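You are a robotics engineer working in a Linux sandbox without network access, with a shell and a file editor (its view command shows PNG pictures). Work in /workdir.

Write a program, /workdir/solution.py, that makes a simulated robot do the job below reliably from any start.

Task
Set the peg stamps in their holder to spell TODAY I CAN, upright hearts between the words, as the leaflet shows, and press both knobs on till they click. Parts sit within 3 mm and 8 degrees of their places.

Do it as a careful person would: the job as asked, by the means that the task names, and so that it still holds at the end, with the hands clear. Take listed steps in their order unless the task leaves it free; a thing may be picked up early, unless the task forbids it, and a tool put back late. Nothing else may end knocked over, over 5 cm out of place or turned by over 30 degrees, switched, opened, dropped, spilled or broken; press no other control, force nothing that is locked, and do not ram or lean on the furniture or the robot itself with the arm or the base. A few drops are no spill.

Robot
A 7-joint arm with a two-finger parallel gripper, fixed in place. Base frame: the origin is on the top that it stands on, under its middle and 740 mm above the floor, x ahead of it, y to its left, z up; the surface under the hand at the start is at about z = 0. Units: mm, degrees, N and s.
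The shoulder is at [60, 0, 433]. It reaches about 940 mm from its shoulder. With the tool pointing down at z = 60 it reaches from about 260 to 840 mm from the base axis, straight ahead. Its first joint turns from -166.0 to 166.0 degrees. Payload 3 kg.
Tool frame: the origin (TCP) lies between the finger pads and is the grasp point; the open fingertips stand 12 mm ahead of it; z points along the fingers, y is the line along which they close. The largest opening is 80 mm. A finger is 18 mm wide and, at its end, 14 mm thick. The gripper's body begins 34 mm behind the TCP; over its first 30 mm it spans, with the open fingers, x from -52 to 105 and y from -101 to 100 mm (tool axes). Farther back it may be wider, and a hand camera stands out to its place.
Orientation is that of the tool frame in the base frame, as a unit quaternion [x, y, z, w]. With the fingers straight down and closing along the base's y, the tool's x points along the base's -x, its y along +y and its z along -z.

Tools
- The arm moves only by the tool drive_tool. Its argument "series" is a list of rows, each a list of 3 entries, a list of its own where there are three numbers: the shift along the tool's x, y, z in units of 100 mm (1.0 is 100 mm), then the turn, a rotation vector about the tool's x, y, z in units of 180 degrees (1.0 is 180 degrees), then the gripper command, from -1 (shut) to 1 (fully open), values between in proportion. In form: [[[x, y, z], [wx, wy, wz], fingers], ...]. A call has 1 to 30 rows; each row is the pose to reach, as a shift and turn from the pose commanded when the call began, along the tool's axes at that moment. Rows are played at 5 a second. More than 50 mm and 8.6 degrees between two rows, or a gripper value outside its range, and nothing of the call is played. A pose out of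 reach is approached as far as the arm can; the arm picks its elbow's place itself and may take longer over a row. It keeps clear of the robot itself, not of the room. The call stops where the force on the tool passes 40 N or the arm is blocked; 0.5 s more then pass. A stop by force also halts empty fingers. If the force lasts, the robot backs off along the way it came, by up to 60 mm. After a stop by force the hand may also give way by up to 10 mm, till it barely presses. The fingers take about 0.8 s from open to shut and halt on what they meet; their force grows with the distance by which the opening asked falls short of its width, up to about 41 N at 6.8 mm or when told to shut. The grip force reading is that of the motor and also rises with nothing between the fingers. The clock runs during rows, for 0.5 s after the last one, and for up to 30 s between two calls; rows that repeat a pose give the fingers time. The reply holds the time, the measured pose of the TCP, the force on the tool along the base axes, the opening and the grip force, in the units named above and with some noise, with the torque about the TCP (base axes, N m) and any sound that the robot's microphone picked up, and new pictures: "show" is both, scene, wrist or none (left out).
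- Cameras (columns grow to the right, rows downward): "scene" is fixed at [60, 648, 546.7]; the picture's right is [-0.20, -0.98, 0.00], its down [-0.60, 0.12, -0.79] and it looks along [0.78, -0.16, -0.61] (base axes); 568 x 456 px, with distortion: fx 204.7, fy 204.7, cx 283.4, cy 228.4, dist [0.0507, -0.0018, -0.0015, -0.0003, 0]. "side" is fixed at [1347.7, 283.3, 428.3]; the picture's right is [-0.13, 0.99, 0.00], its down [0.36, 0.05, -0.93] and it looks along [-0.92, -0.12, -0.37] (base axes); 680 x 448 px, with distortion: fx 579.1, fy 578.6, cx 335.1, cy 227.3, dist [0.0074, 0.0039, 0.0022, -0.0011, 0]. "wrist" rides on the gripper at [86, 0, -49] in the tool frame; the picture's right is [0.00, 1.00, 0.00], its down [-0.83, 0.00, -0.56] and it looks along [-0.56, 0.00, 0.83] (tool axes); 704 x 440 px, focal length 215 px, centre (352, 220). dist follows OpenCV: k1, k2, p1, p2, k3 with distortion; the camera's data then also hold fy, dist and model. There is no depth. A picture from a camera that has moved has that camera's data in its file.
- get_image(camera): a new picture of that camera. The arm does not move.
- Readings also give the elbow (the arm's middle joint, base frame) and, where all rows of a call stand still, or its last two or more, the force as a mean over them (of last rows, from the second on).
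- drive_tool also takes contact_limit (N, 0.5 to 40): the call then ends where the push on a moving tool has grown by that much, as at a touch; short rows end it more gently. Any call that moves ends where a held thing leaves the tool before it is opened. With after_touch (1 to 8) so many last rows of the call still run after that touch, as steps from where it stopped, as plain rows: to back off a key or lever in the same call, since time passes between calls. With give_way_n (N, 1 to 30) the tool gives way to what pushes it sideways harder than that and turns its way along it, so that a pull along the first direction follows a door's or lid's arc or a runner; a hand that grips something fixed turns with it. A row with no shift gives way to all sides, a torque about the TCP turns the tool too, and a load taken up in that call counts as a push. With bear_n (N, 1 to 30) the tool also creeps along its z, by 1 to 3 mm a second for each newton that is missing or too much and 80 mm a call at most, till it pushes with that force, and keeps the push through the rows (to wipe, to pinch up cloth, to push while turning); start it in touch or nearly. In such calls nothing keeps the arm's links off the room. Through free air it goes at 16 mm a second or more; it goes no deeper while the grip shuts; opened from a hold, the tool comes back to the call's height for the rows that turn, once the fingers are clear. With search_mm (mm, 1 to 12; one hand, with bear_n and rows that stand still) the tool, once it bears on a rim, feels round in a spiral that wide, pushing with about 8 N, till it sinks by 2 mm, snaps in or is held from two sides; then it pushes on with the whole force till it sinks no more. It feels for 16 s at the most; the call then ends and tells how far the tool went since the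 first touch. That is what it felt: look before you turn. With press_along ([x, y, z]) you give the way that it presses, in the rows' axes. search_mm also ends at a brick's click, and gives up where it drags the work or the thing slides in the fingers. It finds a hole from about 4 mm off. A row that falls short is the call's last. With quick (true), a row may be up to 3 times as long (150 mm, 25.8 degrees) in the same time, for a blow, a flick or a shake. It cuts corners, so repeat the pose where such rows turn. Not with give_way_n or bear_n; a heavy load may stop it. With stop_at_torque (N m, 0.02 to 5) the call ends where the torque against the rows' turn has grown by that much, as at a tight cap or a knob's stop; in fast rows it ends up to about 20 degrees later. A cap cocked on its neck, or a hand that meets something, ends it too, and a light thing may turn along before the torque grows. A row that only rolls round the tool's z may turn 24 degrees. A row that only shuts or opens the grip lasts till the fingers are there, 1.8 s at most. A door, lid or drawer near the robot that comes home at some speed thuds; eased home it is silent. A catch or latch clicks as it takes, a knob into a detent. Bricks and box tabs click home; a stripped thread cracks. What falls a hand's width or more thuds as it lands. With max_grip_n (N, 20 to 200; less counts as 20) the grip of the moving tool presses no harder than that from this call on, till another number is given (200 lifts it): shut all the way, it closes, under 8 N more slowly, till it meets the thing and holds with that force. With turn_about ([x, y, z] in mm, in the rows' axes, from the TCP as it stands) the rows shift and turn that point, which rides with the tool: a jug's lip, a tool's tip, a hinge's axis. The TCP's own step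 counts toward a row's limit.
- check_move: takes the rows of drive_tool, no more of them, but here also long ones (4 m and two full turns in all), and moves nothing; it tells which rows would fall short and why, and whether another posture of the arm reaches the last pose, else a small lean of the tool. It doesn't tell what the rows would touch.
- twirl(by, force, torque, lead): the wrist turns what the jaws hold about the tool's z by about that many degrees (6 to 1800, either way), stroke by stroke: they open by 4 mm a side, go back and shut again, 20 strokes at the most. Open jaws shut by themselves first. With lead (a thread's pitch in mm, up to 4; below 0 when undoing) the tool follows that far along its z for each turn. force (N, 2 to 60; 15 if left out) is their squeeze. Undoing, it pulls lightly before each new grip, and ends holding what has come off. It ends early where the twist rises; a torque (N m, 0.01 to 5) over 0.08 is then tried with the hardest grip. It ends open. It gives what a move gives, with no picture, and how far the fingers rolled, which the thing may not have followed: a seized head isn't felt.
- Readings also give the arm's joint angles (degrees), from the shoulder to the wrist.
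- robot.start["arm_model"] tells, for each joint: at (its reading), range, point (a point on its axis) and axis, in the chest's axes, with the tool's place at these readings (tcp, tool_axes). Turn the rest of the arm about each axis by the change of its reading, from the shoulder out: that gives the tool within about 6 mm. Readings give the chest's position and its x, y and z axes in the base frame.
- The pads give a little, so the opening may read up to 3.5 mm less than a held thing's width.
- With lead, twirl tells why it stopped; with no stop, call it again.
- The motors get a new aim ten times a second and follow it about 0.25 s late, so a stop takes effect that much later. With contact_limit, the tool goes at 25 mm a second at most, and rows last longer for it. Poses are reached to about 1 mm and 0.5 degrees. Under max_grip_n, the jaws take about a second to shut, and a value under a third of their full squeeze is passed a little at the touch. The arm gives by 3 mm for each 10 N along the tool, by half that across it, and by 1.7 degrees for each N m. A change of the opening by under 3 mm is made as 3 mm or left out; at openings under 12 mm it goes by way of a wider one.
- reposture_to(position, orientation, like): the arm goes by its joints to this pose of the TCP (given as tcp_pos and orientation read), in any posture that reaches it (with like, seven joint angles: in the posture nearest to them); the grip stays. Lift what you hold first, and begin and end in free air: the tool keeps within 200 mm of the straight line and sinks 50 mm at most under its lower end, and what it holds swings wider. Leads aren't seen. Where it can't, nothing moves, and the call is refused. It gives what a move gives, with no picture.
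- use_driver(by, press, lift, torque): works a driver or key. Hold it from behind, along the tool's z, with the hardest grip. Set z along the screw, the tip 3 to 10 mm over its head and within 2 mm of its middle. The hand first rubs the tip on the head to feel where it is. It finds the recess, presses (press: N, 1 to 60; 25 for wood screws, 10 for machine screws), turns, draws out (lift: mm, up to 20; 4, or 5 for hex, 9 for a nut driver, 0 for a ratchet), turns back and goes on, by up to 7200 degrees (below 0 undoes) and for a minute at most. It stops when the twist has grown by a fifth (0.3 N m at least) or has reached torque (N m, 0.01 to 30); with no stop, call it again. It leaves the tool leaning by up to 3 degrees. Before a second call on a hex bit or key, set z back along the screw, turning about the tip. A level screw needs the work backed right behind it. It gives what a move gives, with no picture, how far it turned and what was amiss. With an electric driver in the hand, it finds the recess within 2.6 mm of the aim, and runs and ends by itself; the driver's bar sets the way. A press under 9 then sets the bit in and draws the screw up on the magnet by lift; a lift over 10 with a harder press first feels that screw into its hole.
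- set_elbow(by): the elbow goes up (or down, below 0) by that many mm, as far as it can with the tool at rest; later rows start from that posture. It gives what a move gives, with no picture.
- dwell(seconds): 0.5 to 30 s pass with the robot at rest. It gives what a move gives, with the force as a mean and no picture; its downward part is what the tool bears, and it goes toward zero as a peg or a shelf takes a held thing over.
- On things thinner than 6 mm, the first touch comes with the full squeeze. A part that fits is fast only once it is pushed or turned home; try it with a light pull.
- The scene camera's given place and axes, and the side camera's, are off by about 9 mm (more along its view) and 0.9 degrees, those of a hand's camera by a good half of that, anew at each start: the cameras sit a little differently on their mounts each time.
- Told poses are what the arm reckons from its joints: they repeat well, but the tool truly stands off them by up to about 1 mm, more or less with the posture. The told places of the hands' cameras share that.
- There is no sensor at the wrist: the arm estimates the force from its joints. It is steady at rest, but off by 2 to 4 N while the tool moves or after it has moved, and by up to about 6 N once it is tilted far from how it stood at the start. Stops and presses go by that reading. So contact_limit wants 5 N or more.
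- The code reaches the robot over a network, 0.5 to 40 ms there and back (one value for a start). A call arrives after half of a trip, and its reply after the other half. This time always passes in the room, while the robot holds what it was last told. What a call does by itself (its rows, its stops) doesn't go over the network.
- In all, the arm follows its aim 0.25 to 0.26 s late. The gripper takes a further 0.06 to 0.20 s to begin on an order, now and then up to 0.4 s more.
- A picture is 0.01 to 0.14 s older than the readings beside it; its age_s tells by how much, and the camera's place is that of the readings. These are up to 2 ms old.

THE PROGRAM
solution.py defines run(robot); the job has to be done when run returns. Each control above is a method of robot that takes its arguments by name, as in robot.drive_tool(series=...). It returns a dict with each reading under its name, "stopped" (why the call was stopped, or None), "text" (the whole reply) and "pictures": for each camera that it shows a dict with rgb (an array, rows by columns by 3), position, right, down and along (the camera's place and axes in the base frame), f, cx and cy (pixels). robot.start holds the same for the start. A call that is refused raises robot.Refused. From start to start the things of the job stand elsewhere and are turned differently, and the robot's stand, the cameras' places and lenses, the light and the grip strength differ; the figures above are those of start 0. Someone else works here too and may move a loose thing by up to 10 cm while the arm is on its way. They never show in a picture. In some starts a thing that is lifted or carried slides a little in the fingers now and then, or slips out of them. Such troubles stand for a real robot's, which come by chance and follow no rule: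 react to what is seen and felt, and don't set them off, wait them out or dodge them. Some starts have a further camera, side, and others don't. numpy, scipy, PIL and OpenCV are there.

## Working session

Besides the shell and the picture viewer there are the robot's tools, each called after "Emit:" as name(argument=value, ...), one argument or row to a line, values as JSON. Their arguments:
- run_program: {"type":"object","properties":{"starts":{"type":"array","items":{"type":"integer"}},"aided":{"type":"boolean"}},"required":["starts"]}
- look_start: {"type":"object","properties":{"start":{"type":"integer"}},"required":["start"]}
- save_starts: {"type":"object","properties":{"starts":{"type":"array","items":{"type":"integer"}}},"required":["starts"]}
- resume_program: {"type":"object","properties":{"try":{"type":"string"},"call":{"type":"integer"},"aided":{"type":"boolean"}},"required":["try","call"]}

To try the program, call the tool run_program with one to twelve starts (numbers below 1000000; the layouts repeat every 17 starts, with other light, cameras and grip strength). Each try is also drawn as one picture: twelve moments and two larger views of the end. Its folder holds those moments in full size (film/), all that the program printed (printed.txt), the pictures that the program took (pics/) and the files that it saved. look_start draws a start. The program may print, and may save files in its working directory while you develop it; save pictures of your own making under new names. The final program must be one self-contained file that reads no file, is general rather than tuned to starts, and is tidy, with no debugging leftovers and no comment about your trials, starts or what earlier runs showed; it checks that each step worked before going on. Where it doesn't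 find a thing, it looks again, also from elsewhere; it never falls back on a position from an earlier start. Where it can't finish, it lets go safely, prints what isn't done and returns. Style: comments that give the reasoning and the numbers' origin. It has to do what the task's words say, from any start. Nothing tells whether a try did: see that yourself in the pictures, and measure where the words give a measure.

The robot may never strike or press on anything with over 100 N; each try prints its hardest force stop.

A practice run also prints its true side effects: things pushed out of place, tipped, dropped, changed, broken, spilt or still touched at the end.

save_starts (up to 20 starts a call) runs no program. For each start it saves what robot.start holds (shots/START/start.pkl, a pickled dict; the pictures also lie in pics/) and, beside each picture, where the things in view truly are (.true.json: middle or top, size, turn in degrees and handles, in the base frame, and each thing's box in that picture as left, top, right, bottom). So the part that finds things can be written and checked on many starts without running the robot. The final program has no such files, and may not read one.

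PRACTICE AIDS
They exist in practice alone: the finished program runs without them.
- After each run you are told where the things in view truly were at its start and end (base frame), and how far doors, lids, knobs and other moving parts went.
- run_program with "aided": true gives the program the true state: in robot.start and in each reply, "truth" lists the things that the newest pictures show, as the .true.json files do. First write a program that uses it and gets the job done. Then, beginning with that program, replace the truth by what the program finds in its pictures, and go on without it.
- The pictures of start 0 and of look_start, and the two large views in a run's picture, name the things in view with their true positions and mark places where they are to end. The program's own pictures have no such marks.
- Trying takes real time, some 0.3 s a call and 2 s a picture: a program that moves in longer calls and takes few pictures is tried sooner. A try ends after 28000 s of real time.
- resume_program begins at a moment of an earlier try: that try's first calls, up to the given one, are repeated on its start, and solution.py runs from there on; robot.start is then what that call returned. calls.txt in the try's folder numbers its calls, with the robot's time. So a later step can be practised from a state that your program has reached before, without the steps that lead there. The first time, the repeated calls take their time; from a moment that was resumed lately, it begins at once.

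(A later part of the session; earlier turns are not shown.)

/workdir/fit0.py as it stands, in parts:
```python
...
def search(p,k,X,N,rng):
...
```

```bash
cd /workdir && grep -B4 'LOST the fingers did not close' runs/013_start1[14]/log.txt | grep "gap [2-3][0-9]\.[0-9] [1-4][0-9]" | cut -c1-130; echo; python3 - <<'E'
import re,glob
for f in sorted(glob.glob('runs/01[0-3]_*/log.txt')):
    L=open(f).read().split('\n'); g=None
    for n,l in enumerate(L):
        if l.startswith('pick'): g=l
        if "contact_limit': 8" in l and g and 'knob' not in g:
            t=int(re.search(r'turn=(-?\d+)',g)[1])
            if t%90: print(f[5:17],g[:10],t,re.search(r'tilt=(\S+)\) Grasp',g)[1][:5],re.search(r'gap (\S+ \S+)',L[n+1])[1])
        if 'not seen in its place' in l: print(f,[x for x in L[n-4:n] if not x.startswith('  mv')])
E
```

```text
runs/013_start11/log.txt-  mv t556 [749.2 325.6  24.2] -245.9 -26.0 err [ 0.  -0.3  0.1] F [-2.3, -1.1, 0.8] gap 25.2 21.4 q [40, 
runs/013_start11/log.txt-  mv t598 [746.4 328.5  25. ] -232.9 -26.0 err [ 0.1 -0.5  0.4] F [-0.8, -2.3, 0.0] gap 26.5 21.0 q [37, 
runs/013_start11/log.txt-  mv t642 [747.  329.2  24.8] -239.9 -26.0 err [-0.3  0.1  0.3] F [-0.4, -2.7, 3.4] gap 25.5 20.2 q [36, 
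runs/013_start11/log.txt-  mv t685 [744.9 327.3  25.1] -215.1 -26.0 err [ 0.1  0.2 -0.2] F [0.0, -2.8, 2.3] gap 26.9 21.1 q [38, 7
runs/013_start14/log.txt-  mv t493 [ 480.8 -115.9   24.5] 212.5 0.0 err [-0.2 -0.1  0.2] F [2.0, 1.0, 2.7] gap 26.5 27.8 q [-16, 4
runs/013_start14/log.txt-  mv t520 [ 482.9 -115.2   24.1] 210.2 15.0 err [ 0.1 -0.   0.1] F [0.9, 1.3, 0.8] gap 26.6 28.4 q [-13, 

011_start13/ pick A Pos -24 0.0 22.3 26.0
012_start10/ pick A Pos 156 0.0 22.5 29.9
runs/012_start10/log.txt ['  pic 44', 'holder Pose(at=array([435.78, 325.25,  21.99]), yaw=42.96030641169064, tilt=0.0) 0.82', 'seated None']
runs/012_start4/log.txt ['  pic 21', 'holder Pose(at=array([ 501.66, -240.81,   22.  ]), yaw=131.80770475433582, tilt=0.0) 0.93', 'seated None']
runs/012_start6/log.txt ['  pic 52', 'holder Pose(at=array([ 497.39, -254.4 ,   21.82]), yaw=135.08183656952795, tilt=0.0) 0.89', 'seated None']
runs/013_start11/log.txt ['  pic 20', 'holder Pose(at=array([546.56, 133.6 ,  22.  ]), yaw=179.8985339668636, tilt=0.0) 0.93', "seated ('O', array([-0.29, -0.29,  0.  ]), np.float64(90.34600624910584))"]
013_start11/ pick stamp 24 86.39 25.2 21.4
013_start11/ pick stamp 24 88.92 26.5 21.0
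013_start11/ pick stamp 12 91.42 25.5 20.2
013_start11/ pick stamp 36 88.76 26.9 21.1
013_start14/ pick stamp 192 -90.0 22.5 27.5
013_start14/ pick stamp 156 89.56 26.5 27.8
013_start14/ pick stamp 156 91.20 26.6 28.4
013_start14/ pick stamp 156 91.53 22.5 28.0
013_start14/ pick * Pos -12 0.0 22.4 27.6
```

```bash
cd /workdir; ls; wc -l src/*.py; cat src/00_head.py; cat src/10_view.py
```

```text
__pycache__
dbg.py
dev.py
drop.py
dump.py
ed.py
explib.py
fit0.py
k1.npy
lg.sh
lg2.sh
mk.sh
patches.pkl
patches2.pkl
pics
runs
shots
solution.py
src
src_v12
start0
t1.py
t10.py
t11.py
t12.py
t13.py
t14.py
t15.py
t16.py
t17.py
t18.py
t19.py
t2.py
t20.py
t21.py
t22.py
t23.py
t24.py
t25.py
t26.py
t27.py
t3.py
t4.py
t5.py
t6.py
t7.py
t8.py
t9.py
tops.pkl
v
x1.py
x2.py
  128 src/00_head.py
  203 src/10_view.py
  169 src/20_holder.py
  307 src/30_parts.py
  164 src/40_arm.py
  164 src/50_scene.py
  636 src/60_job.py
 1771 total
"""Set the peg stamps in their holder to spell TODAY I CAN, then press both knobs on.

The wrist camera does the measuring. It is calibrated against the holder first; then each part is
looked at again just before it is taken, measured in the fingers, and set down by feel.
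Units are mm, degrees and N, in the robot's base frame unless a comment says otherwise.
"""
from collections import namedtuple
from itertools import chain, islice, product

import cv2
import numpy as np
from scipy.ndimage import minimum_filter1d
from scipy.optimize import least_squares
from scipy.spatial.transform import Rotation

PHRASE = "TODAY*I*CAN"  # * is a heart; the leaflet fills the holes from left to right

# Sizes of the things, measured with the calibrated wrist camera.
BOARD_TOP = 6.0
BOARD_SIZE = (800.0, 330.0)
BAR_SIZE = (364.0, 48.0)  # the holder, a bar with a row of square holes and a pin at each end
BAR_TOP = 22.0
PITCH, HOLE = 25.0, 19.0
PIN_X, PIN, PIN_HEIGHT = 162.0, 8.0, 10.0
PART_HEIGHT = 31.0  # stamps and knobs alike
PART_TOP = BOARD_TOP + PART_HEIGHT
HEAD, HEAD_HEIGHT, PEG, LABEL = 23.0, 16.0, 17.6, 20.4
KNOB, STEM = 29.0, 19.8
GREEN = 0.15  # the tint (see View) halfway between grey things and the board

# The hand, in tool axes, from the robot's description.
CAMERA = np.array([86.0, 0.0, -49.0])
TIP, FINGER_WIDTH, FINGER_THICKNESS, BODY = 12.0, 18.0, 14.0, -34.0
STAND = ((-230.0, 140.0), (-125.0, 220.0), 100.0)  # x range, y range and top of the robot's own plate


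class Trouble(Exception):
    """A step did not work out."""


class Lost(Trouble):
    """A part has left the fingers or the place where it was; spot is where to start looking."""

    def __init__(self, why, spot):
        super().__init__(why)
        self.spot = np.array([spot[0], spot[1], BOARD_TOP + HEAD / 2])


# ---------------------------------------------------------------- geometry

def turn(vector):
    """Rotation matrix of a rotation vector in radians."""
    return cv2.Rodrigues(np.asarray(vector, float))[0]


def turn_vector(matrix):
    return Rotation.from_matrix(matrix).as_rotvec()


def about_z(angle):
    return turn([0, 0, np.radians(angle)])


def heading(angle):
    return about_z(angle)[:, 0]


def angle_of(vector):
    return np.degrees(np.arctan2(vector[1], vector[0]))


def wrap(angle, period=360):
    return (angle + period / 2) % period - period / 2


def apart(a, b):
    """Distance as seen from above."""
    return float(np.hypot(a[0] - b[0], a[1] - b[1]))


def lattice(xs, ys, zs):
    return np.array(list(product(xs, ys, zs)), float)


def raster(half_x, half_y, step, z=0.0):
    """A level grid of points about the origin, laid out like a picture with y upward."""
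    xs = np.arange(-round(half_x / step), round(half_x / step) + 1) * step
    ys = np.arange(round(half_y / step), -round(half_y / step) - 1, -1) * step
    return np.stack(np.broadcast_arrays(xs[None], ys[:, None], z), -1)


def box_distance(points, low, high):
    """Distance of points from a box that is square to their axes; negative inside."""
    beyond = np.maximum(np.asarray(low) - points, points - np.asarray(high))
    return np.linalg.norm(np.maximum(beyond, 0), axis=-1) + np.minimum(beyond.max(-1), 0)


class Pose(namedtuple("Pose", "at yaw tilt")):
    """A place with axes that are turned about z by yaw and then about their own y by tilt."""

    def __new__(cls, at, yaw, tilt=0.0):
        return super().__new__(cls, np.array(at, float), float(yaw), float(tilt))

    @property
    def axes(self):
        return about_z(self.yaw) @ turn([0, np.radians(self.tilt), 0])

    def to_base(self, points):
        return np.asarray(points, float) @ self.axes.T + self.at

    def to_local(self, points):
        return (np.asarray(points, float) - self.at) @ self.axes

    def moved(self, shift):
        return type(self)(self.at + shift, self.yaw, self.tilt)

    def at_height(self, z):
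        return self.moved([0, 0, z - self.at[2]])


class ToolPose(Pose):
    """Fingers down with the camera's side toward yaw; a positive tilt raises the camera's side."""

    @property
    def axes(self):
        return about_z(self.yaw) @ np.diag([1.0, -1.0, -1.0]) @ turn([0, np.radians(self.tilt), 0])


# ---------------------------------------------------------------- pictures

class View:
    """One picture with the geometry of the camera that took it."""

    def __init__(self, picture, mount=np.zeros(6), gains=np.ones(3)):
        self.rgb = (picture["rgb"] * gains).astype(np.float32)
        u, _, vt = np.linalg.svd(np.array([picture[k] for k in ("right", "down", "along")]).T)
        self.told_place, self.told_axes = np.array(picture["position"], float), u @ vt
        self.focal = np.array([picture["f"], picture.get("fy", picture["f"])])
        self.centre = np.array([picture["cx"], picture["cy"]]) - 0.5
        self.dist = picture.get("dist")
        self.clear = np.ones(self.rgb.shape[:2], np.float32)  # 0 where the hand is in the way
        self.remount(mount)
        # Blurring by under a pixel takes out most of the grain and leaves edges where they are.
        self.red, self.green, self.blue = cv2.split(cv2.GaussianBlur(self.rgb, (0, 0), 0.7))
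        soft = cv2.GaussianBlur(self.rgb, (0, 0), 1.2) + 2
        self.brightness = np.median(self.green[::4, ::4])
        self.unlike_board = 0.85 * self.red - self.green  # high on wood, paper and knobs, lit or not
        self.unlike_wood = 2 * self.blue - 1.2 * self.red  # high on labels
        self.dark = 3 * (cv2.GaussianBlur(self.blue, (0, 0), 2.5) - self.blue)  # this leaves out soft shadows
        # Ratios of colours, which shade does not change.
        self.tint = np.log(soft[..., 1] / soft[..., 0])  # board 0.3, grey things 0, wood -0.25
        self.wooden = (soft[..., 0] > 1.35 * soft[..., 2]).astype(np.float32)  # wood has twice as much red as blue

    def remount(self, mount):
        """Apply the camera's mounting error: a shift (mm) and a turn (degrees) in its own axes."""
        self.place = self.told_place + self.told_axes @ mount[:3]
        self.axes = self.told_axes @ turn(np.radians(mount[3:]))

    def project(self, points):
        local = (np.asarray(points, float) - self.place) @ self.axes
        depth = local[..., 2:]
        xy = np.clip(local[..., :2] / np.maximum(depth, 1e-3), -3, 3)
        if self.dist is not None:
            k1, k2, p1, p2, k3 = self.dist
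            x, y = xy[..., 0], xy[..., 1]
            r2 = x * x + y * y
            gain = 1 + r2 * (k1 + r2 * (k2 + r2 * k3))
            xy = np.stack([x * gain + 2 * p1 * x * y + p2 * (r2 + 2 * x * x),
                           y * gain + 2 * p2 * x * y + p1 * (r2 + 2 * y * y)], -1)
        return np.where(depth > 1, xy * self.focal + self.centre, -1e3)

    def sample(self, image, points):
        """The image's values at 3-D points (a list or a grid of them); 0 outside the picture."""
        uv = self.project(points).astype(np.float32)
        if not uv.size:
            return np.zeros(uv.shape[:-1])
        grid = uv if uv.ndim == 3 else uv.reshape(1, -1, 2)
        values = cv2.remap(image, grid[..., 0], grid[..., 1], cv2.INTER_LINEAR)
        return values.reshape(uv.shape[:-1] + image.shape[2:])

    def sees(self, points, clear=None):
        return self.sample(self.clear if clear is None else clear, points) > 0.99

    def shows_well(self, points):
        """Beyond 300 mm a label is under 15 pixels wide, and at more than 65 degrees it is seen too flat."""
        rays = self.place - points
        return self.sees(points) & (np.linalg.norm(rays, axis=-1) < np.minimum(300, rays[..., 2] / 0.42))

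    def sharpness(self, point, across=np.eye(3)[:2]):
        """Pixels per mm at a point, in the worse direction of the plane that two axes span."""
        steps = self.project(point + np.asarray(across)) - self.project(point)
        return np.linalg.svd(steps, compute_uv=False)[-1]

    def without(self, solids, margin=2):
        """The clear part of the picture, less convex solids (each given by its corners)."""
        clear = self.clear.copy()
        for corners in solids:
            uv = self.project(corners)
            if uv.min() > -999:
                hull = cv2.convexHull(np.round(uv).astype(np.int32))
                cv2.fillConvexPoly(clear, hull, 0)
                cv2.polylines(clear, [hull], True, 0, 2 * margin + 1)
        return clear

    def hide_hand(self, tool, gap, margin):
        self.clear = self.without([tool.to_base(solid) for solid in finger_solids(gap)], margin)
        self.clear[int(self.project(tool.to_base([32, 0, BODY]))[1]) - margin:] = 0


def finger_solids(gap):
    """Each finger as a pad and a shank, which slants outward by 14 mm on its way to the body."""
    x, inner, outer = FINGER_WIDTH / 2, gap / 2, gap / 2 + FINGER_THICKNESS + 2
    pad = lattice([-x, x], [inner, outer], [TIP, -9])
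    shank = np.r_[lattice([-x, x], [inner, outer], [-9]), lattice([-12, 12], [inner + 2, outer + 14], [BODY])]
    return [solid * [1, side, 1] for solid in (pad, shank) for side in (1, -1)]


# ---------------------------------------------------------------- fitting shapes to edges

# A model is an array of (point, tangent, outward direction) in a thing's own frame. A clue says
# where to look for it: in which view, in which image of it, and in which clear part of that.
Clue = namedtuple("Clue", "view image model clear")
Edges = namedtuple("Edges", "pixels normals weights seen")


def rectangle_edges(half_x, half_y, spacing, centre=(0, 0, 0)):
    """The model of a level rectangle, without its corners."""
    rows = []
    for out, along, reach, half in (((0, 1, 0), (1, 0, 0), half_y, half_x), ((1, 0, 0), (0, 1, 0), half_x, half_y)):
        for side, t in product((1, -1), np.linspace(2 - half, half - 2, int(2 * half / spacing) + 1)):
            outward = side * np.array(out)
            rows.append([centre + reach * outward + t * np.array(along), along, outward])
    return np.array(rows, float)


def outline(view, pose, solids, spacing=2.0):
    """The model of the silhouette that convex solids (given by their corners) have in a view."""
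    pixels = [view.project(pose.to_base(solid)).astype(np.float32) for solid in solids]
    hulls = [cv2.convexHull(uv, returnPoints=False).ravel() for uv in pixels]
    eye, models = pose.to_local(view.place), []
    for solid, hull in zip(solids, hulls):
        corners = solid[hull]
        sides = np.roll(corners, -1, axis=0) - corners
        ends = np.r_[0, np.cumsum(np.linalg.norm(sides, axis=1))]
        lengths = np.arange(spacing / 2, ends[-1], spacing)
        k = np.searchsorted(ends, lengths) - 1
        tangents = sides[k] / np.diff(ends)[k, None]
        points = corners[k] + (lengths - ends[k])[:, None] * tangents
        outward = np.cross(tangents, eye - points)
        outward *= (np.sign((outward * (points - solid.mean(0))).sum(1)) / np.linalg.norm(outward, axis=1))[:, None]
        free = [all(cv2.pointPolygonTest(uv[h], spot, True) < -1.5 for uv, h in zip(pixels, hulls) if h is not hull)
                for spot in view.project(pose.to_base(points)).tolist()]
        models.append(np.stack([points, tangents, outward], 1)[np.array(free, bool)])
    return np.concatenate(models)


def edge_scores(clues, pose, shifts, width):
    """For a rough search: how well the image steps down across the model's edges, with the pose shifted.

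    width is the distance in mm to either side of an edge. A step of a tenth of the picture's
    brightness counts in full, so that no single strong edge can outweigh the rest.
    """
    total, count = 0, 0
    for view, image, model, clear in clues:
        inner, outer = (pose.to_base(model[:, 0] + side * width * model[:, 2]) + shifts[:, None] for side in (-1, 1))
        seen = view.sees(outer, clear)
        step = (view.sample(image, inner) - view.sample(image, outer)) / (0.1 * view.brightness)
        total, count = total + (np.clip(step, -0.5, 1) * seen).sum(1), count + 0.7 * seen.sum(1) + 0.3 * len(model)
    return total / np.maximum(count, 1)


def find_edges(clue, pose, reach):
    """Near each model point, the place where the image falls most steeply in its outward direction."""
    view, image, model, clear = clue
    points = pose.to_base(model[:, 0])
    pixels = view.project(points)
    tangents = view.project(pose.to_base(model[:, 0] + model[:, 1])) - pixels
    normals = tangents[:, ::-1] * [-1, 1] / (np.linalg.norm(tangents, axis=1)[:, None] + 1e-9)
    outward = view.project(pose.to_base(model[:, 0] + model[:, 2])) - pixels
    normals *= np.sign((outward * normals).sum(1))[:, None]
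    step = 0.5
    offsets = np.arange(-reach - 0.5, reach + 0.51, step)
    lines = (pixels[:, None] + offsets[None, :, None] * normals[:, None]).astype(np.float32)
    profile = cv2.remap(image, lines[..., 0], lines[..., 1], cv2.INTER_LANCZOS4, borderMode=cv2.BORDER_REPLICATE)
    fall = (profile[:, :-2] - profile[:, 2:]) / (2 * step)
    peak = fall.argmax(1)
    inner = np.clip(peak, 1, fall.shape[1] - 2)
    before, top, after = (fall[np.arange(len(peak)), inner + k] for k in (-1, 0, 1))
    found = offsets[inner + 1] + step / 2 * (before - after) / np.minimum(before - 2 * top + after, -1e-6)
    # Most of a picture is plain, so its median slope is grain; an edge is clearly steeper than that.
    least = 3 * np.median(abs(image[::8, 1::8] - image[::8, :-1:8])) + 0.1
    seen = view.sees(points, clear)
    good = seen & (peak == inner) & (top > least)
    weights = np.where(good, np.sqrt(np.clip(top / (3 * least), 0, 1)), 0)
    return Edges(pixels + np.where(good, found, 0)[:, None] * normals, normals, weights, seen)


def misses(clue, pose, edges):
    """How many pixels the model lies off the edges found."""
    return ((clue.view.project(pose.to_base(clue.model[:, 0])) - edges.pixels) * edges.normals).sum(1)


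def agreement(clues, pose, found):
    """The share of the visible model points that lie on an edge; low if few are visible."""
    hits = sum(((abs(misses(c, pose, e)) < 1) & (e.weights > 0)).sum() for c, e in zip(clues, found))
    return hits / max(sum(e.seen.sum() for e in found), 20)


def fit_edges(clues, pose_of, spread, reaches):
    """Fit the pose pose_of(change) to the clues, looking ever closer (in pixels) to the model's edges.

    spread is the doubt in each number of the change. Returns the pose and its agreement.
    """
    change, spread = np.zeros(len(spread)), np.asarray(spread, float)

    def errors(c, found):
        pose = pose_of(c)
        return np.concatenate([misses(clue, pose, e) * e.weights for clue, e in zip(clues, found)] + [0.5 * c / spread])

    for reach in reaches:
        found = [find_edges(clue, pose_of(change), reach) for clue in clues]
        change = least_squares(errors, change, args=(found,), loss="cauchy", f_scale=max(0.35, reach / 5),
                               xtol=1e-3, ftol=1e-3).x
    return pose_of(change), agreement(clues, pose_of(change), found)


def sliding(pose):
    """The poses near this one of a thing that can shift and turn on the board."""
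    return lambda c: Pose(pose.at + [c[0], c[1], 0], pose.yaw + c[2], pose.tilt)
```

```bash
cd /workdir; cat src/20_holder.py
```

```text
# ---------------------------------------------------------------- the board and the holder

TABLE = Pose([450, 0, BOARD_TOP], 0)
TABLE_STEP = 4.0
TABLE_GRID = TABLE.to_base(raster(700, 900, TABLE_STEP))  # all that the arm can reach, and more


class Board(Pose):
    """The middle of the board's top, with x along its length; and what is known of the leaflet behind it."""

    leaflet_sides = (1, -1)  # till the leaflet has been seen, it may be behind either long edge
    strip = raster(500, 40, 5, -BOARD_TOP)[::-1] + [0, BOARD_SIZE[1] / 2 + 50, 0]  # the table behind the board
    bare = np.zeros(strip.shape[:2], np.uint8)  # where that has been seen to be bare
    foot = np.full(strip.shape[1], BOARD_SIZE[1] / 2)  # the least y that the leaflet's foot can have

    def covers(self, points, margin=0.0):
        return (abs(self.to_local(points)[..., :2]) < np.array(BOARD_SIZE) / 2 + margin).all(-1)

    def floor(self, point):
        """The height of the board or the table under a point."""
        return BOARD_TOP if self.covers(point) else 0.0

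    def note_bare_table(self, view):
        grid = self.to_base(self.strip)
        self.bare = self.bare | view.shows_well(grid) & ((view.sample(view.wooden, grid) > 0.5)
                                                         | (view.sample(view.tint, grid) > GREEN))
        # Specks of paint and fallen parts are bridged; the foot is then put 5 mm nearer and 30 mm wider.
        bare = cv2.morphologyEx(self.bare, cv2.MORPH_CLOSE, np.ones((1, 9), np.uint8))
        self.foot = BOARD_SIZE[1] / 2 + 5 * minimum_filter1d(np.cumprod(bare, axis=0).sum(0), 13)

    def leaflet_distance(self, points):
        """The leaflet leans back at 60 degrees."""
        x, y, z = np.moveaxis(self.to_local(points), -1, 0)
        foot = np.interp(x, self.strip[0, :, 0], self.foot)
        return np.min([(foot - side * y) * 0.866 + z * 0.5 for side in self.leaflet_sides], axis=0)


def green_patch(views):
    """The largest green patch on the table, as a mask over TABLE_GRID."""
    green = np.zeros(TABLE_GRID.shape[:2], np.uint8)
    for view in views:
        # The board has 1.15 to 1.45 times as much green as red; grey things have up to 1.1 times.
        green |= (view.sample(view.tint, TABLE_GRID) > 0.1) & view.sees(TABLE_GRID) \
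            & (view.sample(view.green - 0.96 * view.blue, TABLE_GRID) > 0)
    green = cv2.morphologyEx(green, cv2.MORPH_OPEN, np.ones((5, 5), np.uint8))
    count, labels, stats, _ = cv2.connectedComponentsWithStats(green)
    if count < 2:
        return green > 0
    return labels == 1 + stats[1:, cv2.CC_STAT_AREA].argmax()


def find_board(views):
    """The board's middle and long axis (either way round), and the share of its area that was seen."""
    points = TABLE_GRID[green_patch(views)][:, :2].astype(np.float32)
    if len(points) < 500:
        return None, 0.0
    (x, y), (length, width), yaw = cv2.minAreaRect(points)
    return Board([x, y, BOARD_TOP], yaw + (90 if width > length else 0)), length * width / np.prod(BOARD_SIZE)


def white_balance(views, board):
    """Gains for red, green and blue that give the board its colour as seen next to neutral grey."""
    grid = board.to_base(raster(350, 130, 10))
    colour = np.median(np.concatenate([view.sample(view.rgb, grid)[view.sees(grid)] for view in views]), axis=0)
    return np.array([0.74, 1, 0.88]) * colour[1] / colour


def facing_reader(board, views):
    """The board's pose with y toward the leaflet, which is where the tops of the letters belong.

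    The leaflet is a white sheet behind one long edge; beyond the other edge are only wood and floor.
    """
    paper = []
    for side in (1, -1):
        strip = board.to_base(raster(350, 50, 5) + [0, side * (BOARD_SIZE[1] / 2 + 170), 0])
        count = 0
        for view in views:
            level = view.sample(view.green, board.to_base(raster(300, 120, 10)))
            if level.any():
                red, blue = view.sample(view.red, strip), view.sample(view.blue, strip)
                count += (view.sees(strip) & (blue > 0.78 * red) & (red > 1.15 * np.median(level[level > 0]))).sum()
        paper.append(count)
    board = Board(board.at, board.yaw + (0 if paper[0] >= paper[1] else 180))
    board.leaflet_sides = (1,)
    return board


def hole_x(index):
    return (index - (len(PHRASE) - 1) / 2) * PITCH


def holder_edges(holes):
    """The outline of the bar's top and of the given holes, in the holder's frame (origin on its top)."""
    z = -0.5  # the edges are broken, so they show a little below the top
    rims = [rectangle_edges(HOLE / 2, HOLE / 2, 4, (hole_x(i), 0, z)) * [[1], [1], [-1]] for i in holes]
    return np.concatenate([rectangle_edges(BAR_SIZE[0] / 2, BAR_SIZE[1] / 2, 5, (0, 0, z))] + rims)


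def search_holder(view, board, holes):
    """The holder's rough pose anywhere on the board: a bright bar with dark holes in a dark surround."""
    step = 2.0
    grid = board.to_base(raster(BOARD_SIZE[0] / 2, BOARD_SIZE[1] / 2 + 20, step, BAR_TOP - BOARD_TOP))
    seen = view.sees(grid).astype(np.float32)
    level = np.log(view.sample(view.red, grid) + 5) * seen
    mean = cv2.GaussianBlur(level, (0, 0), 7) / (cv2.GaussianBlur(seen, (0, 0), 7) + 1e-3)
    contrast = np.clip((level - mean) / 0.25, -1, 1) * seen
    best = (-np.inf, None)
    for yaw in np.arange(-90, 90, 2.0):
        x, y, _ = np.moveaxis(raster(200, 200, step) @ about_z(yaw), -1, 0)
        beyond = np.maximum(abs(x) - BAR_SIZE[0] / 2, abs(y) - BAR_SIZE[1] / 2)
        pattern = (beyond < 0) - (abs(beyond - 6) < 6).astype(np.float32)
        for i in range(len(PHRASE)):
            pattern[np.maximum(abs(x - hole_x(i)), abs(y)) < HOLE / 2] = -1 if i in holes else 0
        score = cv2.filter2D(contrast, -1, pattern, borderType=cv2.BORDER_CONSTANT)
        if score.max() > best[0]:
            best = (score.max(), Pose(grid.reshape(-1, 3)[score.argmax()], board.yaw + yaw))
    return best[1]


def fit_holder(view, holder, holes, solids=(), lift=0.01):
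    """Refine the holder's pose in one picture, its height being in doubt by lift; also gives the agreement."""
    clues = [Clue(view, view.red, holder_edges(holes), view.without(solids))]
    # Stamps hide the holes behind them, so the sides of their labels help to tell where the bar lies lengthwise.
    labels = [rectangle_edges(LABEL / 2, LABEL / 2, 8, (hole_x(i), 0, HEAD_HEIGHT))
              for i in range(len(PHRASE)) if i not in holes]
    if labels:
        edges = np.concatenate(labels)
        clues.append(Clue(view, view.blue, edges[edges[:, 2, 0] != 0], view.clear))
    shifts = raster(11, 8, 1.0).reshape(-1, 3) @ holder.axes.T  # under half a pitch, since the holes repeat
    scores = edge_scores(clues, holder, shifts, 1.0) - 0.001 * np.linalg.norm(shifts, axis=1)
    near = sliding(holder.moved(shifts[scores.argmax()]))
    pose, share = fit_edges(clues, lambda c: near(c).moved([0, 0, c[3]]), [3, 3, 5, lift], (4, 2.5, 2))
    return pose.at_height(BAR_TOP), share


def slid_under(holder, stamps):
    """The holder moved along its length to where three or more of the stamps sit in their own holes."""
    places = [(stamp.name, *holder.to_local(stamp.pose.at)[:2]) for stamp in stamps]
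    shifts = np.array([x - hole_x(i) for (name, x, y), (i, glyph) in product(places, enumerate(PHRASE))
                       if name == glyph and abs(y) < 8])
    agreeing = max((shifts[abs(shifts - shift) < 3] for shift in shifts), key=len, default=[])
    return holder.moved(np.median(agreeing) * holder.axes[:, 0]) if len(agreeing) >= 3 else holder


def calibrate(views, holders):
    """The wrist camera's mounting error, from pictures of the holder taken from all sides.

    holders are the fits to the single pictures. With the right mounting they all agree on one pose.
    Returns the mounting error, that pose and the share of edges that agree in each picture.
    """
    clues = [Clue(view, view.red, holder_edges(range(len(PHRASE))), view.clear) for view in views]
    holder_of = sliding(Pose(np.median([h.at for h in holders], axis=0), holders[0].yaw).at_height(BAR_TOP))
    spread = np.array([6, 6, 6, 0.6, 0.6, 0.6, 20, 20, 10])  # the mounting's as told
    change = np.zeros(9)

    def errors(c, found):
        for view in views:
            view.remount(c[:6])
        return np.concatenate([misses(clue, holder_of(c[6:]), e) * e.weights for clue, e in zip(clues, found)]
                              + [0.5 * c / spread])

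    for scale in (3, 0.5, 0.35):
        found = [find_edges(clue, holder, 2) for clue, holder in zip(clues, holders)]
        change = least_squares(errors, change, args=(found,), loss="cauchy", f_scale=scale).x
        errors(change, found)
        holders = [holder_of(change[6:])] * len(views)
    return change[:6], holders[0], [agreement([clue], holders[0], [e]) for clue, e in zip(clues, found)]
```

```bash
cd /workdir; cat src/30_parts.py
```

```text
# ---------------------------------------------------------------- reading the labels

def arc(x, y, radius_x, radius_y, start, end):
    angles = np.radians(np.linspace(start, end, 24))
    return list(zip(x + radius_x * np.cos(angles), y + radius_y * np.sin(angles)))


# The middle lines of the bold letters on the labels, in mm. B, E and R are spare stamps.
STROKES = {
    "T": [[(-4.8, 5.7), (4.8, 5.7)], [(0, 5.7), (0, -7)]],
    "O": [arc(0, 0, 5.0, 5.5, 0, 360)],
    "D": [[(-4.5, -5.7), (-4.5, 5.7)] + arc(-0.3, 0, 5.2, 5.7, 90, -90) + [(-4.5, -5.7)]],
    "A": [[(-5.3, -7), (-0.4, 6.6), (0.4, 6.6), (5.3, -7)], [(-3, -2.3), (3, -2.3)]],
    "Y": [[(-4.9, 7), (0, -0.6), (4.9, 7)], [(0, -0.6), (0, -7)]],
    "I": [[(0, 7), (0, -7)]],
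    "C": [arc(0.2, 0, 5.3, 5.9, 32, 328)],
    "N": [[(-4.6, -7), (-4.6, 6.6), (-3.9, 6.4), (3.9, -6.4), (4.6, -6.6), (4.6, 7)]],
    "B": [[(-4.5, 0.2)] + arc(1, 3, 3.2, 2.8, -90, 90) + [(-4.5, 5.8), (-4.5, -5.8)] + arc(1.3, -2.8, 3.5, 3, -90, 90)],
    "E": [[(4.4, 5.7), (-4, 5.7), (-4, -5.7), (4.7, -5.7)], [(-4, 0.1), (3.9, 0.1)]],
    "R": [[(-4.6, -7), (-4.6, 5.7)] + arc(1, 2.6, 3.5, 3.1, 90, -90) + [(-4.6, -0.5)], [(1.2, -0.8), (5, -7)]],
    "*": [arc(3.5, 2.9, 2.4, 2.4, -45, 180) + arc(-3.5, 2.9, 2.4, 2.4, 0, 225) + [(0, -4.6), (5.2, 1.2)]],
}
GLYPHS = list(STROKES)
HALF_TURN = ("I", "O", "N")  # these stamps look the same after a half turn, on the label and on the sides
GLYPH_GRID = raster(9, 9, 0.5)


def flatten(patch):
    """A patch without its mean and slope (shade, glare), as a unit vector: products are correlations."""
    plane = GLYPH_GRID.reshape(-1, 3) + [0, 0, 1]
    rest = patch.ravel() - plane @ (plane.T @ patch.ravel() / (plane ** 2).sum(0))
    return rest / (np.linalg.norm(rest) + 1e-6)


def draw_glyph(glyph):
    """The glyph as it looks on GLYPH_GRID, turned by 0 to 3 quarter turns."""
    paper = np.full((181, 181), 255, np.uint8)  # 0.1 mm a pixel
    lines = [np.round(np.array(line) * [10, -10] + 90).astype(np.int32) for line in STROKES[glyph]]
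    cv2.polylines(paper, lines, False, 0, 24)  # strokes are 2.4 mm wide
    if glyph == "*":
        cv2.fillPoly(paper, lines, 0)
    paper[:20] = paper[-20:] = 255  # and end square, 7 mm from the middle
    patch = cv2.GaussianBlur(paper.astype(np.float32), (0, 0), 6)[::5, ::5]
    return [flatten(np.rot90(patch, quarter)) for quarter in range(4)]


TEMPLATES = np.array([draw_glyph(glyph) for glyph in GLYPHS])


def read_label(view, pose):
    """How well the label at this pose matches each glyph at each quarter turn."""
    return TEMPLATES @ flatten(view.sample(view.green, pose.to_base(GLYPH_GRID)))


# ---------------------------------------------------------------- stamps and knobs

def block(width, top, bottom):
    return lattice([-width / 2, width / 2], [-width / 2, width / 2], [top, bottom])


def turned(*profile):
    """Points on a solid of revolution, given by its radii at some heights."""
    return np.array([radius * heading(angle) + [0, 0, z] for radius, z in profile for angle in range(0, 360, 15)])


# Each kind of part as two convex solids. The origin is the middle of its top; a letter reads along x.
SOLIDS = {
    "stamp": [block(HEAD, 0, -HEAD_HEIGHT), np.r_[block(PEG, -HEAD_HEIGHT, -29), block(16, -29, -PART_HEIGHT)]],
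    "knob": [turned((10, 0), (13.2, -1.5), (14.3, -4), (14.4, -8), (13.4, -15)),
             turned((STEM / 2, -15), (STEM / 2, -PART_HEIGHT))],
}
LABEL_EDGES = rectangle_edges(LABEL / 2, LABEL / 2, 2.5)


def lowest(kind, pose):
    return pose.to_base(np.concatenate(SOLIDS[kind]))[:, 2].min()


class Part:
    """A stamp or a knob, with what the pictures so far say about it."""

    def __init__(self, kind, pose, sharpness=0.0, matches=None):
        self.kind, self.pose, self.sharpness = kind, pose, sharpness
        self.votes = np.zeros(TEMPLATES.shape[:2])  # by glyph, and by quarter turns from pose.yaw
        if matches is not None:
            # A label that is blurred or washed out by glare matches nothing well, and counts for little.
            self.votes = matches * (min(sharpness, 2) / (1.05 - matches.max())) ** 2

    @property
    def name(self):
        return GLYPHS[self.votes.max(1).argmax()] if self.votes.any() else self.kind

    @property
    def letter_yaw(self):
        quarters = self.votes[self.votes.max(1).argmax()].argmax()
        return self.pose.yaw + 90 * (quarters % 2 if self.name in HALF_TURN else quarters)

    @property
    def standing(self):
        """Whether it is known to stand upright, as opposed to a part that has fallen."""
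        return self.sharpness > 0

    @property
    def middle(self):
        return self.pose.to_base([0, 0, -PART_HEIGHT / 2])

    def solids(self):
        return [self.pose.to_base(solid) for solid in SOLIDS[self.kind]]

    def distance(self, points):
        """Distance of points from the prism or cylinder that encloses the part."""
        local = self.pose.to_local(points)
        if self.kind == "knob":
            local[:, 0], local[:, 1] = np.hypot(local[:, 0], local[:, 1]), 0
        half = (KNOB if self.kind == "knob" else HEAD) / 2
        return box_distance(local, (-half, -half, -PART_HEIGHT), (half, half, 0))

    def is_gone(self, view):
        inside = self.pose.to_base(lattice([-6, 0, 6], [-6, 0, 6], [-4, -12]))
        return view.sharpness(self.pose.at) > 0.5 and view.sees(inside).all() \
            and np.median(view.sample(view.tint, inside)) > GREEN

    def learn(self, seen, trust):
        """Add a new sighting of the same part; its pose is taken over if trusted."""
        quarters = int(round((seen.pose.yaw - self.pose.yaw) / 90))
        self.votes = self.votes + np.roll(seen.votes, quarters, axis=1)
        if trust:
            self.pose = Pose(seen.pose.at, seen.pose.yaw - 90 * quarters, seen.pose.tilt)
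            self.sharpness = seen.sharpness


def peaks(score, least, spacing):
    """Row and column of the local maxima above a level, the highest first."""
    rows, columns = np.nonzero((score > least) & (score == cv2.dilate(score, np.ones((spacing, spacing), np.uint8))))
    return sorted(zip(rows, columns), key=lambda spot: -score[spot])[:25]


def plan_view(view, board, step, z):
    """A grid at height z, in the board's axes, round the camera's foot; and where parts are looked for in it.

    That is up to 100 mm off the board, but not on the leaflet, which has pictures of them.
    """
    grid = Pose([view.place[0], view.place[1], z], board.yaw).to_base(raster(280, 280, step))
    return grid, view.shows_well(grid) & board.covers(grid, 100) & (board.leaflet_distance(grid) > 0)


def along_ray(view, points, z):
    """The points at height z that show at the same pixels."""
    rays = points - view.place
    return view.place + rays * (z - view.place[2]) / rays[..., 2:]


def fit_label(view, pose):
    """The stamp whose label lies near this pose, or None. Under glare it is found by its edges, but not read."""
    pose, share = fit_edges([Clue(view, view.blue, LABEL_EDGES, view.clear)], sliding(pose), [3, 3, 10], (3, 2, 1.5))
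    matches = read_label(view, pose)
    legible = matches.max() > 0.65  # a clear label matches its glyph by 0.8 to 0.98
    if share < (0.7 if legible else 0.9) or not view.sees(pose.to_base(raster(10, 10, 10))).all():
        return None
    return Part("stamp", pose, view.sharpness(pose.at), matches if legible else None)


def find_stamps(view, board):
    """Upright stamps: a label is bluer than the wood or board next to it on all four sides."""
    grid, shown = plan_view(view, board, 1.0, PART_TOP)
    level = np.log(view.sample(view.blue, grid) + 5)
    best, yaws = np.zeros(level.shape, np.float32), np.zeros(level.shape)
    for yaw in range(0, 90, 10):
        sides = []
        for side in range(4):
            across, along, _ = np.moveaxis(raster(16, 16, 1.0) @ about_z(yaw + 90 * side), -1, 0)
            inner, outer = (np.clip(1.3 - abs(across - r), 0, 1) * (abs(along) < 9) for r in (8.7, 11.8))
            sides.append(cv2.filter2D(level, -1, inner / inner.sum() - outer / outer.sum()))
        score = np.min(sides, axis=0) * shown
        yaws[score > best], best = yaw, np.maximum(score, best)
    found = [fit_label(view, Pose(along_ray(view, grid[spot], board.floor(grid[spot]) + PART_HEIGHT),
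                                  board.yaw + yaws[spot])) for spot in peaks(best, 0.1, 21)]
    return [part for part in found if part and part.name in GLYPHS]


def outline_clues(views, clears, kind, pose):
    """On the board a part shows by its colour; lower down, on the wooden table, by being darker and by its label."""
    clues, on_board = [], lowest(kind, pose) > BOARD_TOP / 2
    for view, clear in zip(views, clears):
        clues.append(Clue(view, view.unlike_board if on_board else view.dark, outline(view, pose, SOLIDS[kind]), clear))
        eye = pose.to_local(view.place)
        if not on_board and kind == "stamp" and eye[2] > 0.3 * np.linalg.norm(eye):
            clues.append(Clue(view, view.unlike_wood, LABEL_EDGES, clear))
    return clues


def fit_outline(views, clears, kind, pose, pose_of=sliding, spread=(4, 4, 10)):
    """Fit a part's silhouette in one or more views; also gives the agreement."""
    for reaches in ((5, 3), (2, 2)):
        pose, share = fit_edges(outline_clues(views, clears, kind, pose), pose_of(pose), spread, reaches)
    return pose, share


def find_knobs(view, board, solids):
    """Upright knobs: grey discs on the green, at the height of their widest part."""
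    step = 2.0
    grid, shown = plan_view(view, board, step, PART_TOP - 8)
    clear = view.without(solids)
    grey = (abs(view.sample(view.tint, grid)) < GREEN) & view.sees(grid, clear)
    radius = np.linalg.norm(raster(26, 26, step), axis=-1)
    disc, ring = radius < 12, abs(radius - 22) < 4
    score = cv2.filter2D(grey.astype(np.float32), -1, disc / disc.sum() - ring / ring.sum())
    found = []
    for spot in peaks(cv2.GaussianBlur(score, (0, 0), 1) * shown * board.covers(grid), 0.4, 15):
        pose, share = fit_outline([view], [clear], "knob", Pose(grid[spot], 0).at_height(PART_TOP))
        if share > 0.4: dbg("knob?", pose.at, round(share, 2), round(view.sharpness(pose.at), 1))
        if share > 0.65:
            found.append(Part("knob", pose, view.sharpness(pose.at)))
    return found


def find_strays(view, board, bar, solids):
    """Spots with something that is not on the map: wood on the holder, not green on the board, dark on the table."""
    step = 2.0
    grid, shown = plan_view(view, board, step, BOARD_TOP + HEAD / 2)
    behind = along_ray(view, grid, BOARD_TOP)
    wood = view.sample(view.wooden, grid) > 0.5
    grey = (view.sample(view.tint, grid) < GREEN) & view.sees(grid, view.without(bar, 4))
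    # The table's grain varies by a tenth; a part is darker than all round it by a quarter or more.
    level = np.log(view.sample(view.blue, grid) + 5)
    dark = cv2.morphologyEx(level, cv2.MORPH_BLACKHAT, cv2.getStructuringElement(cv2.MORPH_ELLIPSE, (27, 27))) > 0.2
    odd = (wood | grey) & board.covers(behind, -6) | dark & ~board.covers(behind, 3) & (board.leaflet_distance(behind) > 0)
    odd &= view.sees(grid, view.without(solids, 3))
    disc = np.linalg.norm(raster(12, 12, step), axis=-1) < 11
    score = cv2.GaussianBlur(cv2.filter2D(odd.astype(np.float32), -1, disc / disc.sum()), (0, 0), 2) * shown
    return [(score[spot], grid[spot]) for spot in peaks(score, 0.4, 15)]


def resting(kind, middle, yaw, tilt, floor=BOARD_TOP):
    """The pose of a part with its middle above a point and its lowest corner at the floor's height."""
    pose = Pose([middle[0], middle[1], 0], yaw, tilt)
    pose = pose.moved(pose.axes[:, 2] * [1, 1, 0] * PART_HEIGHT / 2)
    return pose.moved([0, 0, floor - lowest(kind, pose)])


def tumbling(pose):
    """The poses near this one of a part that may lie any way; it turns about its middle."""
    def pose_of(c):
        middle = Pose(pose.to_base([0, 0, -PART_HEIGHT / 2]) + c[:3], pose.yaw + c[3], pose.tilt + c[4])
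        return middle.moved(middle.axes[:, 2] * PART_HEIGHT / 2)
    return pose_of


def fit_fallen(views, solids, kind, spot, floor):
    """The part of a kind that lies near a spot, from its silhouettes in two views or more; or None."""
    views = [view for view in views if view.shows_well(spot)]
    wood = [view.sample(view.wooden, spot + lattice(*[np.linspace(-8, 8, 5)] * 3)) for view in views]
    if len(views) < 2 or (np.mean(wood) < 0.25 if kind == "stamp" else np.mean(wood) > 0.7):
        return None
    clears = [view.without(solids) for view in views]
    if floor:  # it may lean on the holder or lie on top of it
        steps = np.arange(-18, 19, 3)
        shifts, tilts, width = lattice(steps, steps, [0, 5, 10, BAR_TOP - BOARD_TOP]), range(0, 181, 30), 2.0
    else:  # the spot is as much the part's shadow as the part
        shifts, tilts, width = raster(30, 30, 1.5).reshape(-1, 3), (0, 90, 180) if kind == "stamp" else (0, 70, 180), 1.0
    rough = []
    for tilt in tilts:
        for yaw in range(0, 360 if tilt % 180 else 90, 15):
            pose = resting(kind, spot, yaw, tilt, floor)
            # Lying flat on the board is far likelier than leaning on something.
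            scores = edge_scores(outline_clues(views, clears, kind, pose), pose, shifts, width) \
                - 0.03 * (shifts[:, 2] != 0) - 0.03 * (tilt % 90 != 0)
            rough.append((scores.max(), pose.moved(shifts[scores.argmax()])))
    rough.sort(key=lambda r: -r[0])
    fits = [fit_outline(views, clears, kind, pose, tumbling, (4, 4, 3, 10, 8)) for _, pose in rough[:8]]
    pose, share = max(fits, key=lambda fit: fit[1])
    dbg("fallen?", kind, spot, [(round(float(r[0]), 2), r[1].yaw, r[1].tilt) for r in rough[:8]], [round(float(f[1]), 2) for f in fits], pose)
    if abs(wrap(pose.tilt, 180)) < 12:  # on its foot or on its head
        pose = tumbling(pose)([0, 0, 0, 0, -wrap(pose.tilt, 180)])
        pose = Pose(pose.at, pose.yaw, round(pose.tilt))
    return Part(kind, pose) if share > (0.45 if floor else 0.55) else None  # the table's grain has edges of its own


def held_clues(view, kind, pose):
    """What shows of a held part whatever is behind it; its far side is left out."""
    edges = outline(view, pose, SOLIDS[kind], 1.5)
    everywhere = np.ones_like(view.clear)
    if kind == "knob":  # it is darker than the board and the holder, but not than the pads beside it
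        models = [(-view.green, edges[abs(edges[:, 0, 1]) < 12.5])]
    else:  # wood is redder than the board, the holder and the pads
        models = [(view.red - view.blue, edges[edges[:, 0, 2] < -1]),
                  (view.blue, LABEL_EDGES[LABEL_EDGES[:, 2, 0] > -0.5])]
    return [Clue(view, image, model, everywhere) for image, model in models if len(model)]


def fit_held(view, kind, pose):
    """The pose of a part between the pads, which let it slide and tip in their own plane only."""
    def in_pads(base):
        return lambda c: tumbling(base)([*about_z(base.yaw) @ c[:3], 0, c[3]])

    shifts = lattice(np.arange(-10, 10.1, 1), [0], np.arange(-14, 8.1, 1)) @ about_z(pose.yaw).T
    rough = []
    for tip in range(-32, 33, 4):
        tipped = in_pads(pose)([0, 0, 0, tip])
        scores = edge_scores(held_clues(view, kind, tipped), tipped, shifts, 0.8) \
            - 0.003 * np.linalg.norm(shifts, axis=1) - 0.001 * abs(tip)
        rough.append((scores.max(), tipped.moved(shifts[scores.argmax()])))
    rough.sort(key=lambda r: -r[0])
    fits = [fit_edges(held_clues(view, kind, start), in_pads(start), [2, 1, 2, 4], (2.5, 1.5)) for _, start in rough[:3]]
    return max(fits, key=lambda fit: fit[1])
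```

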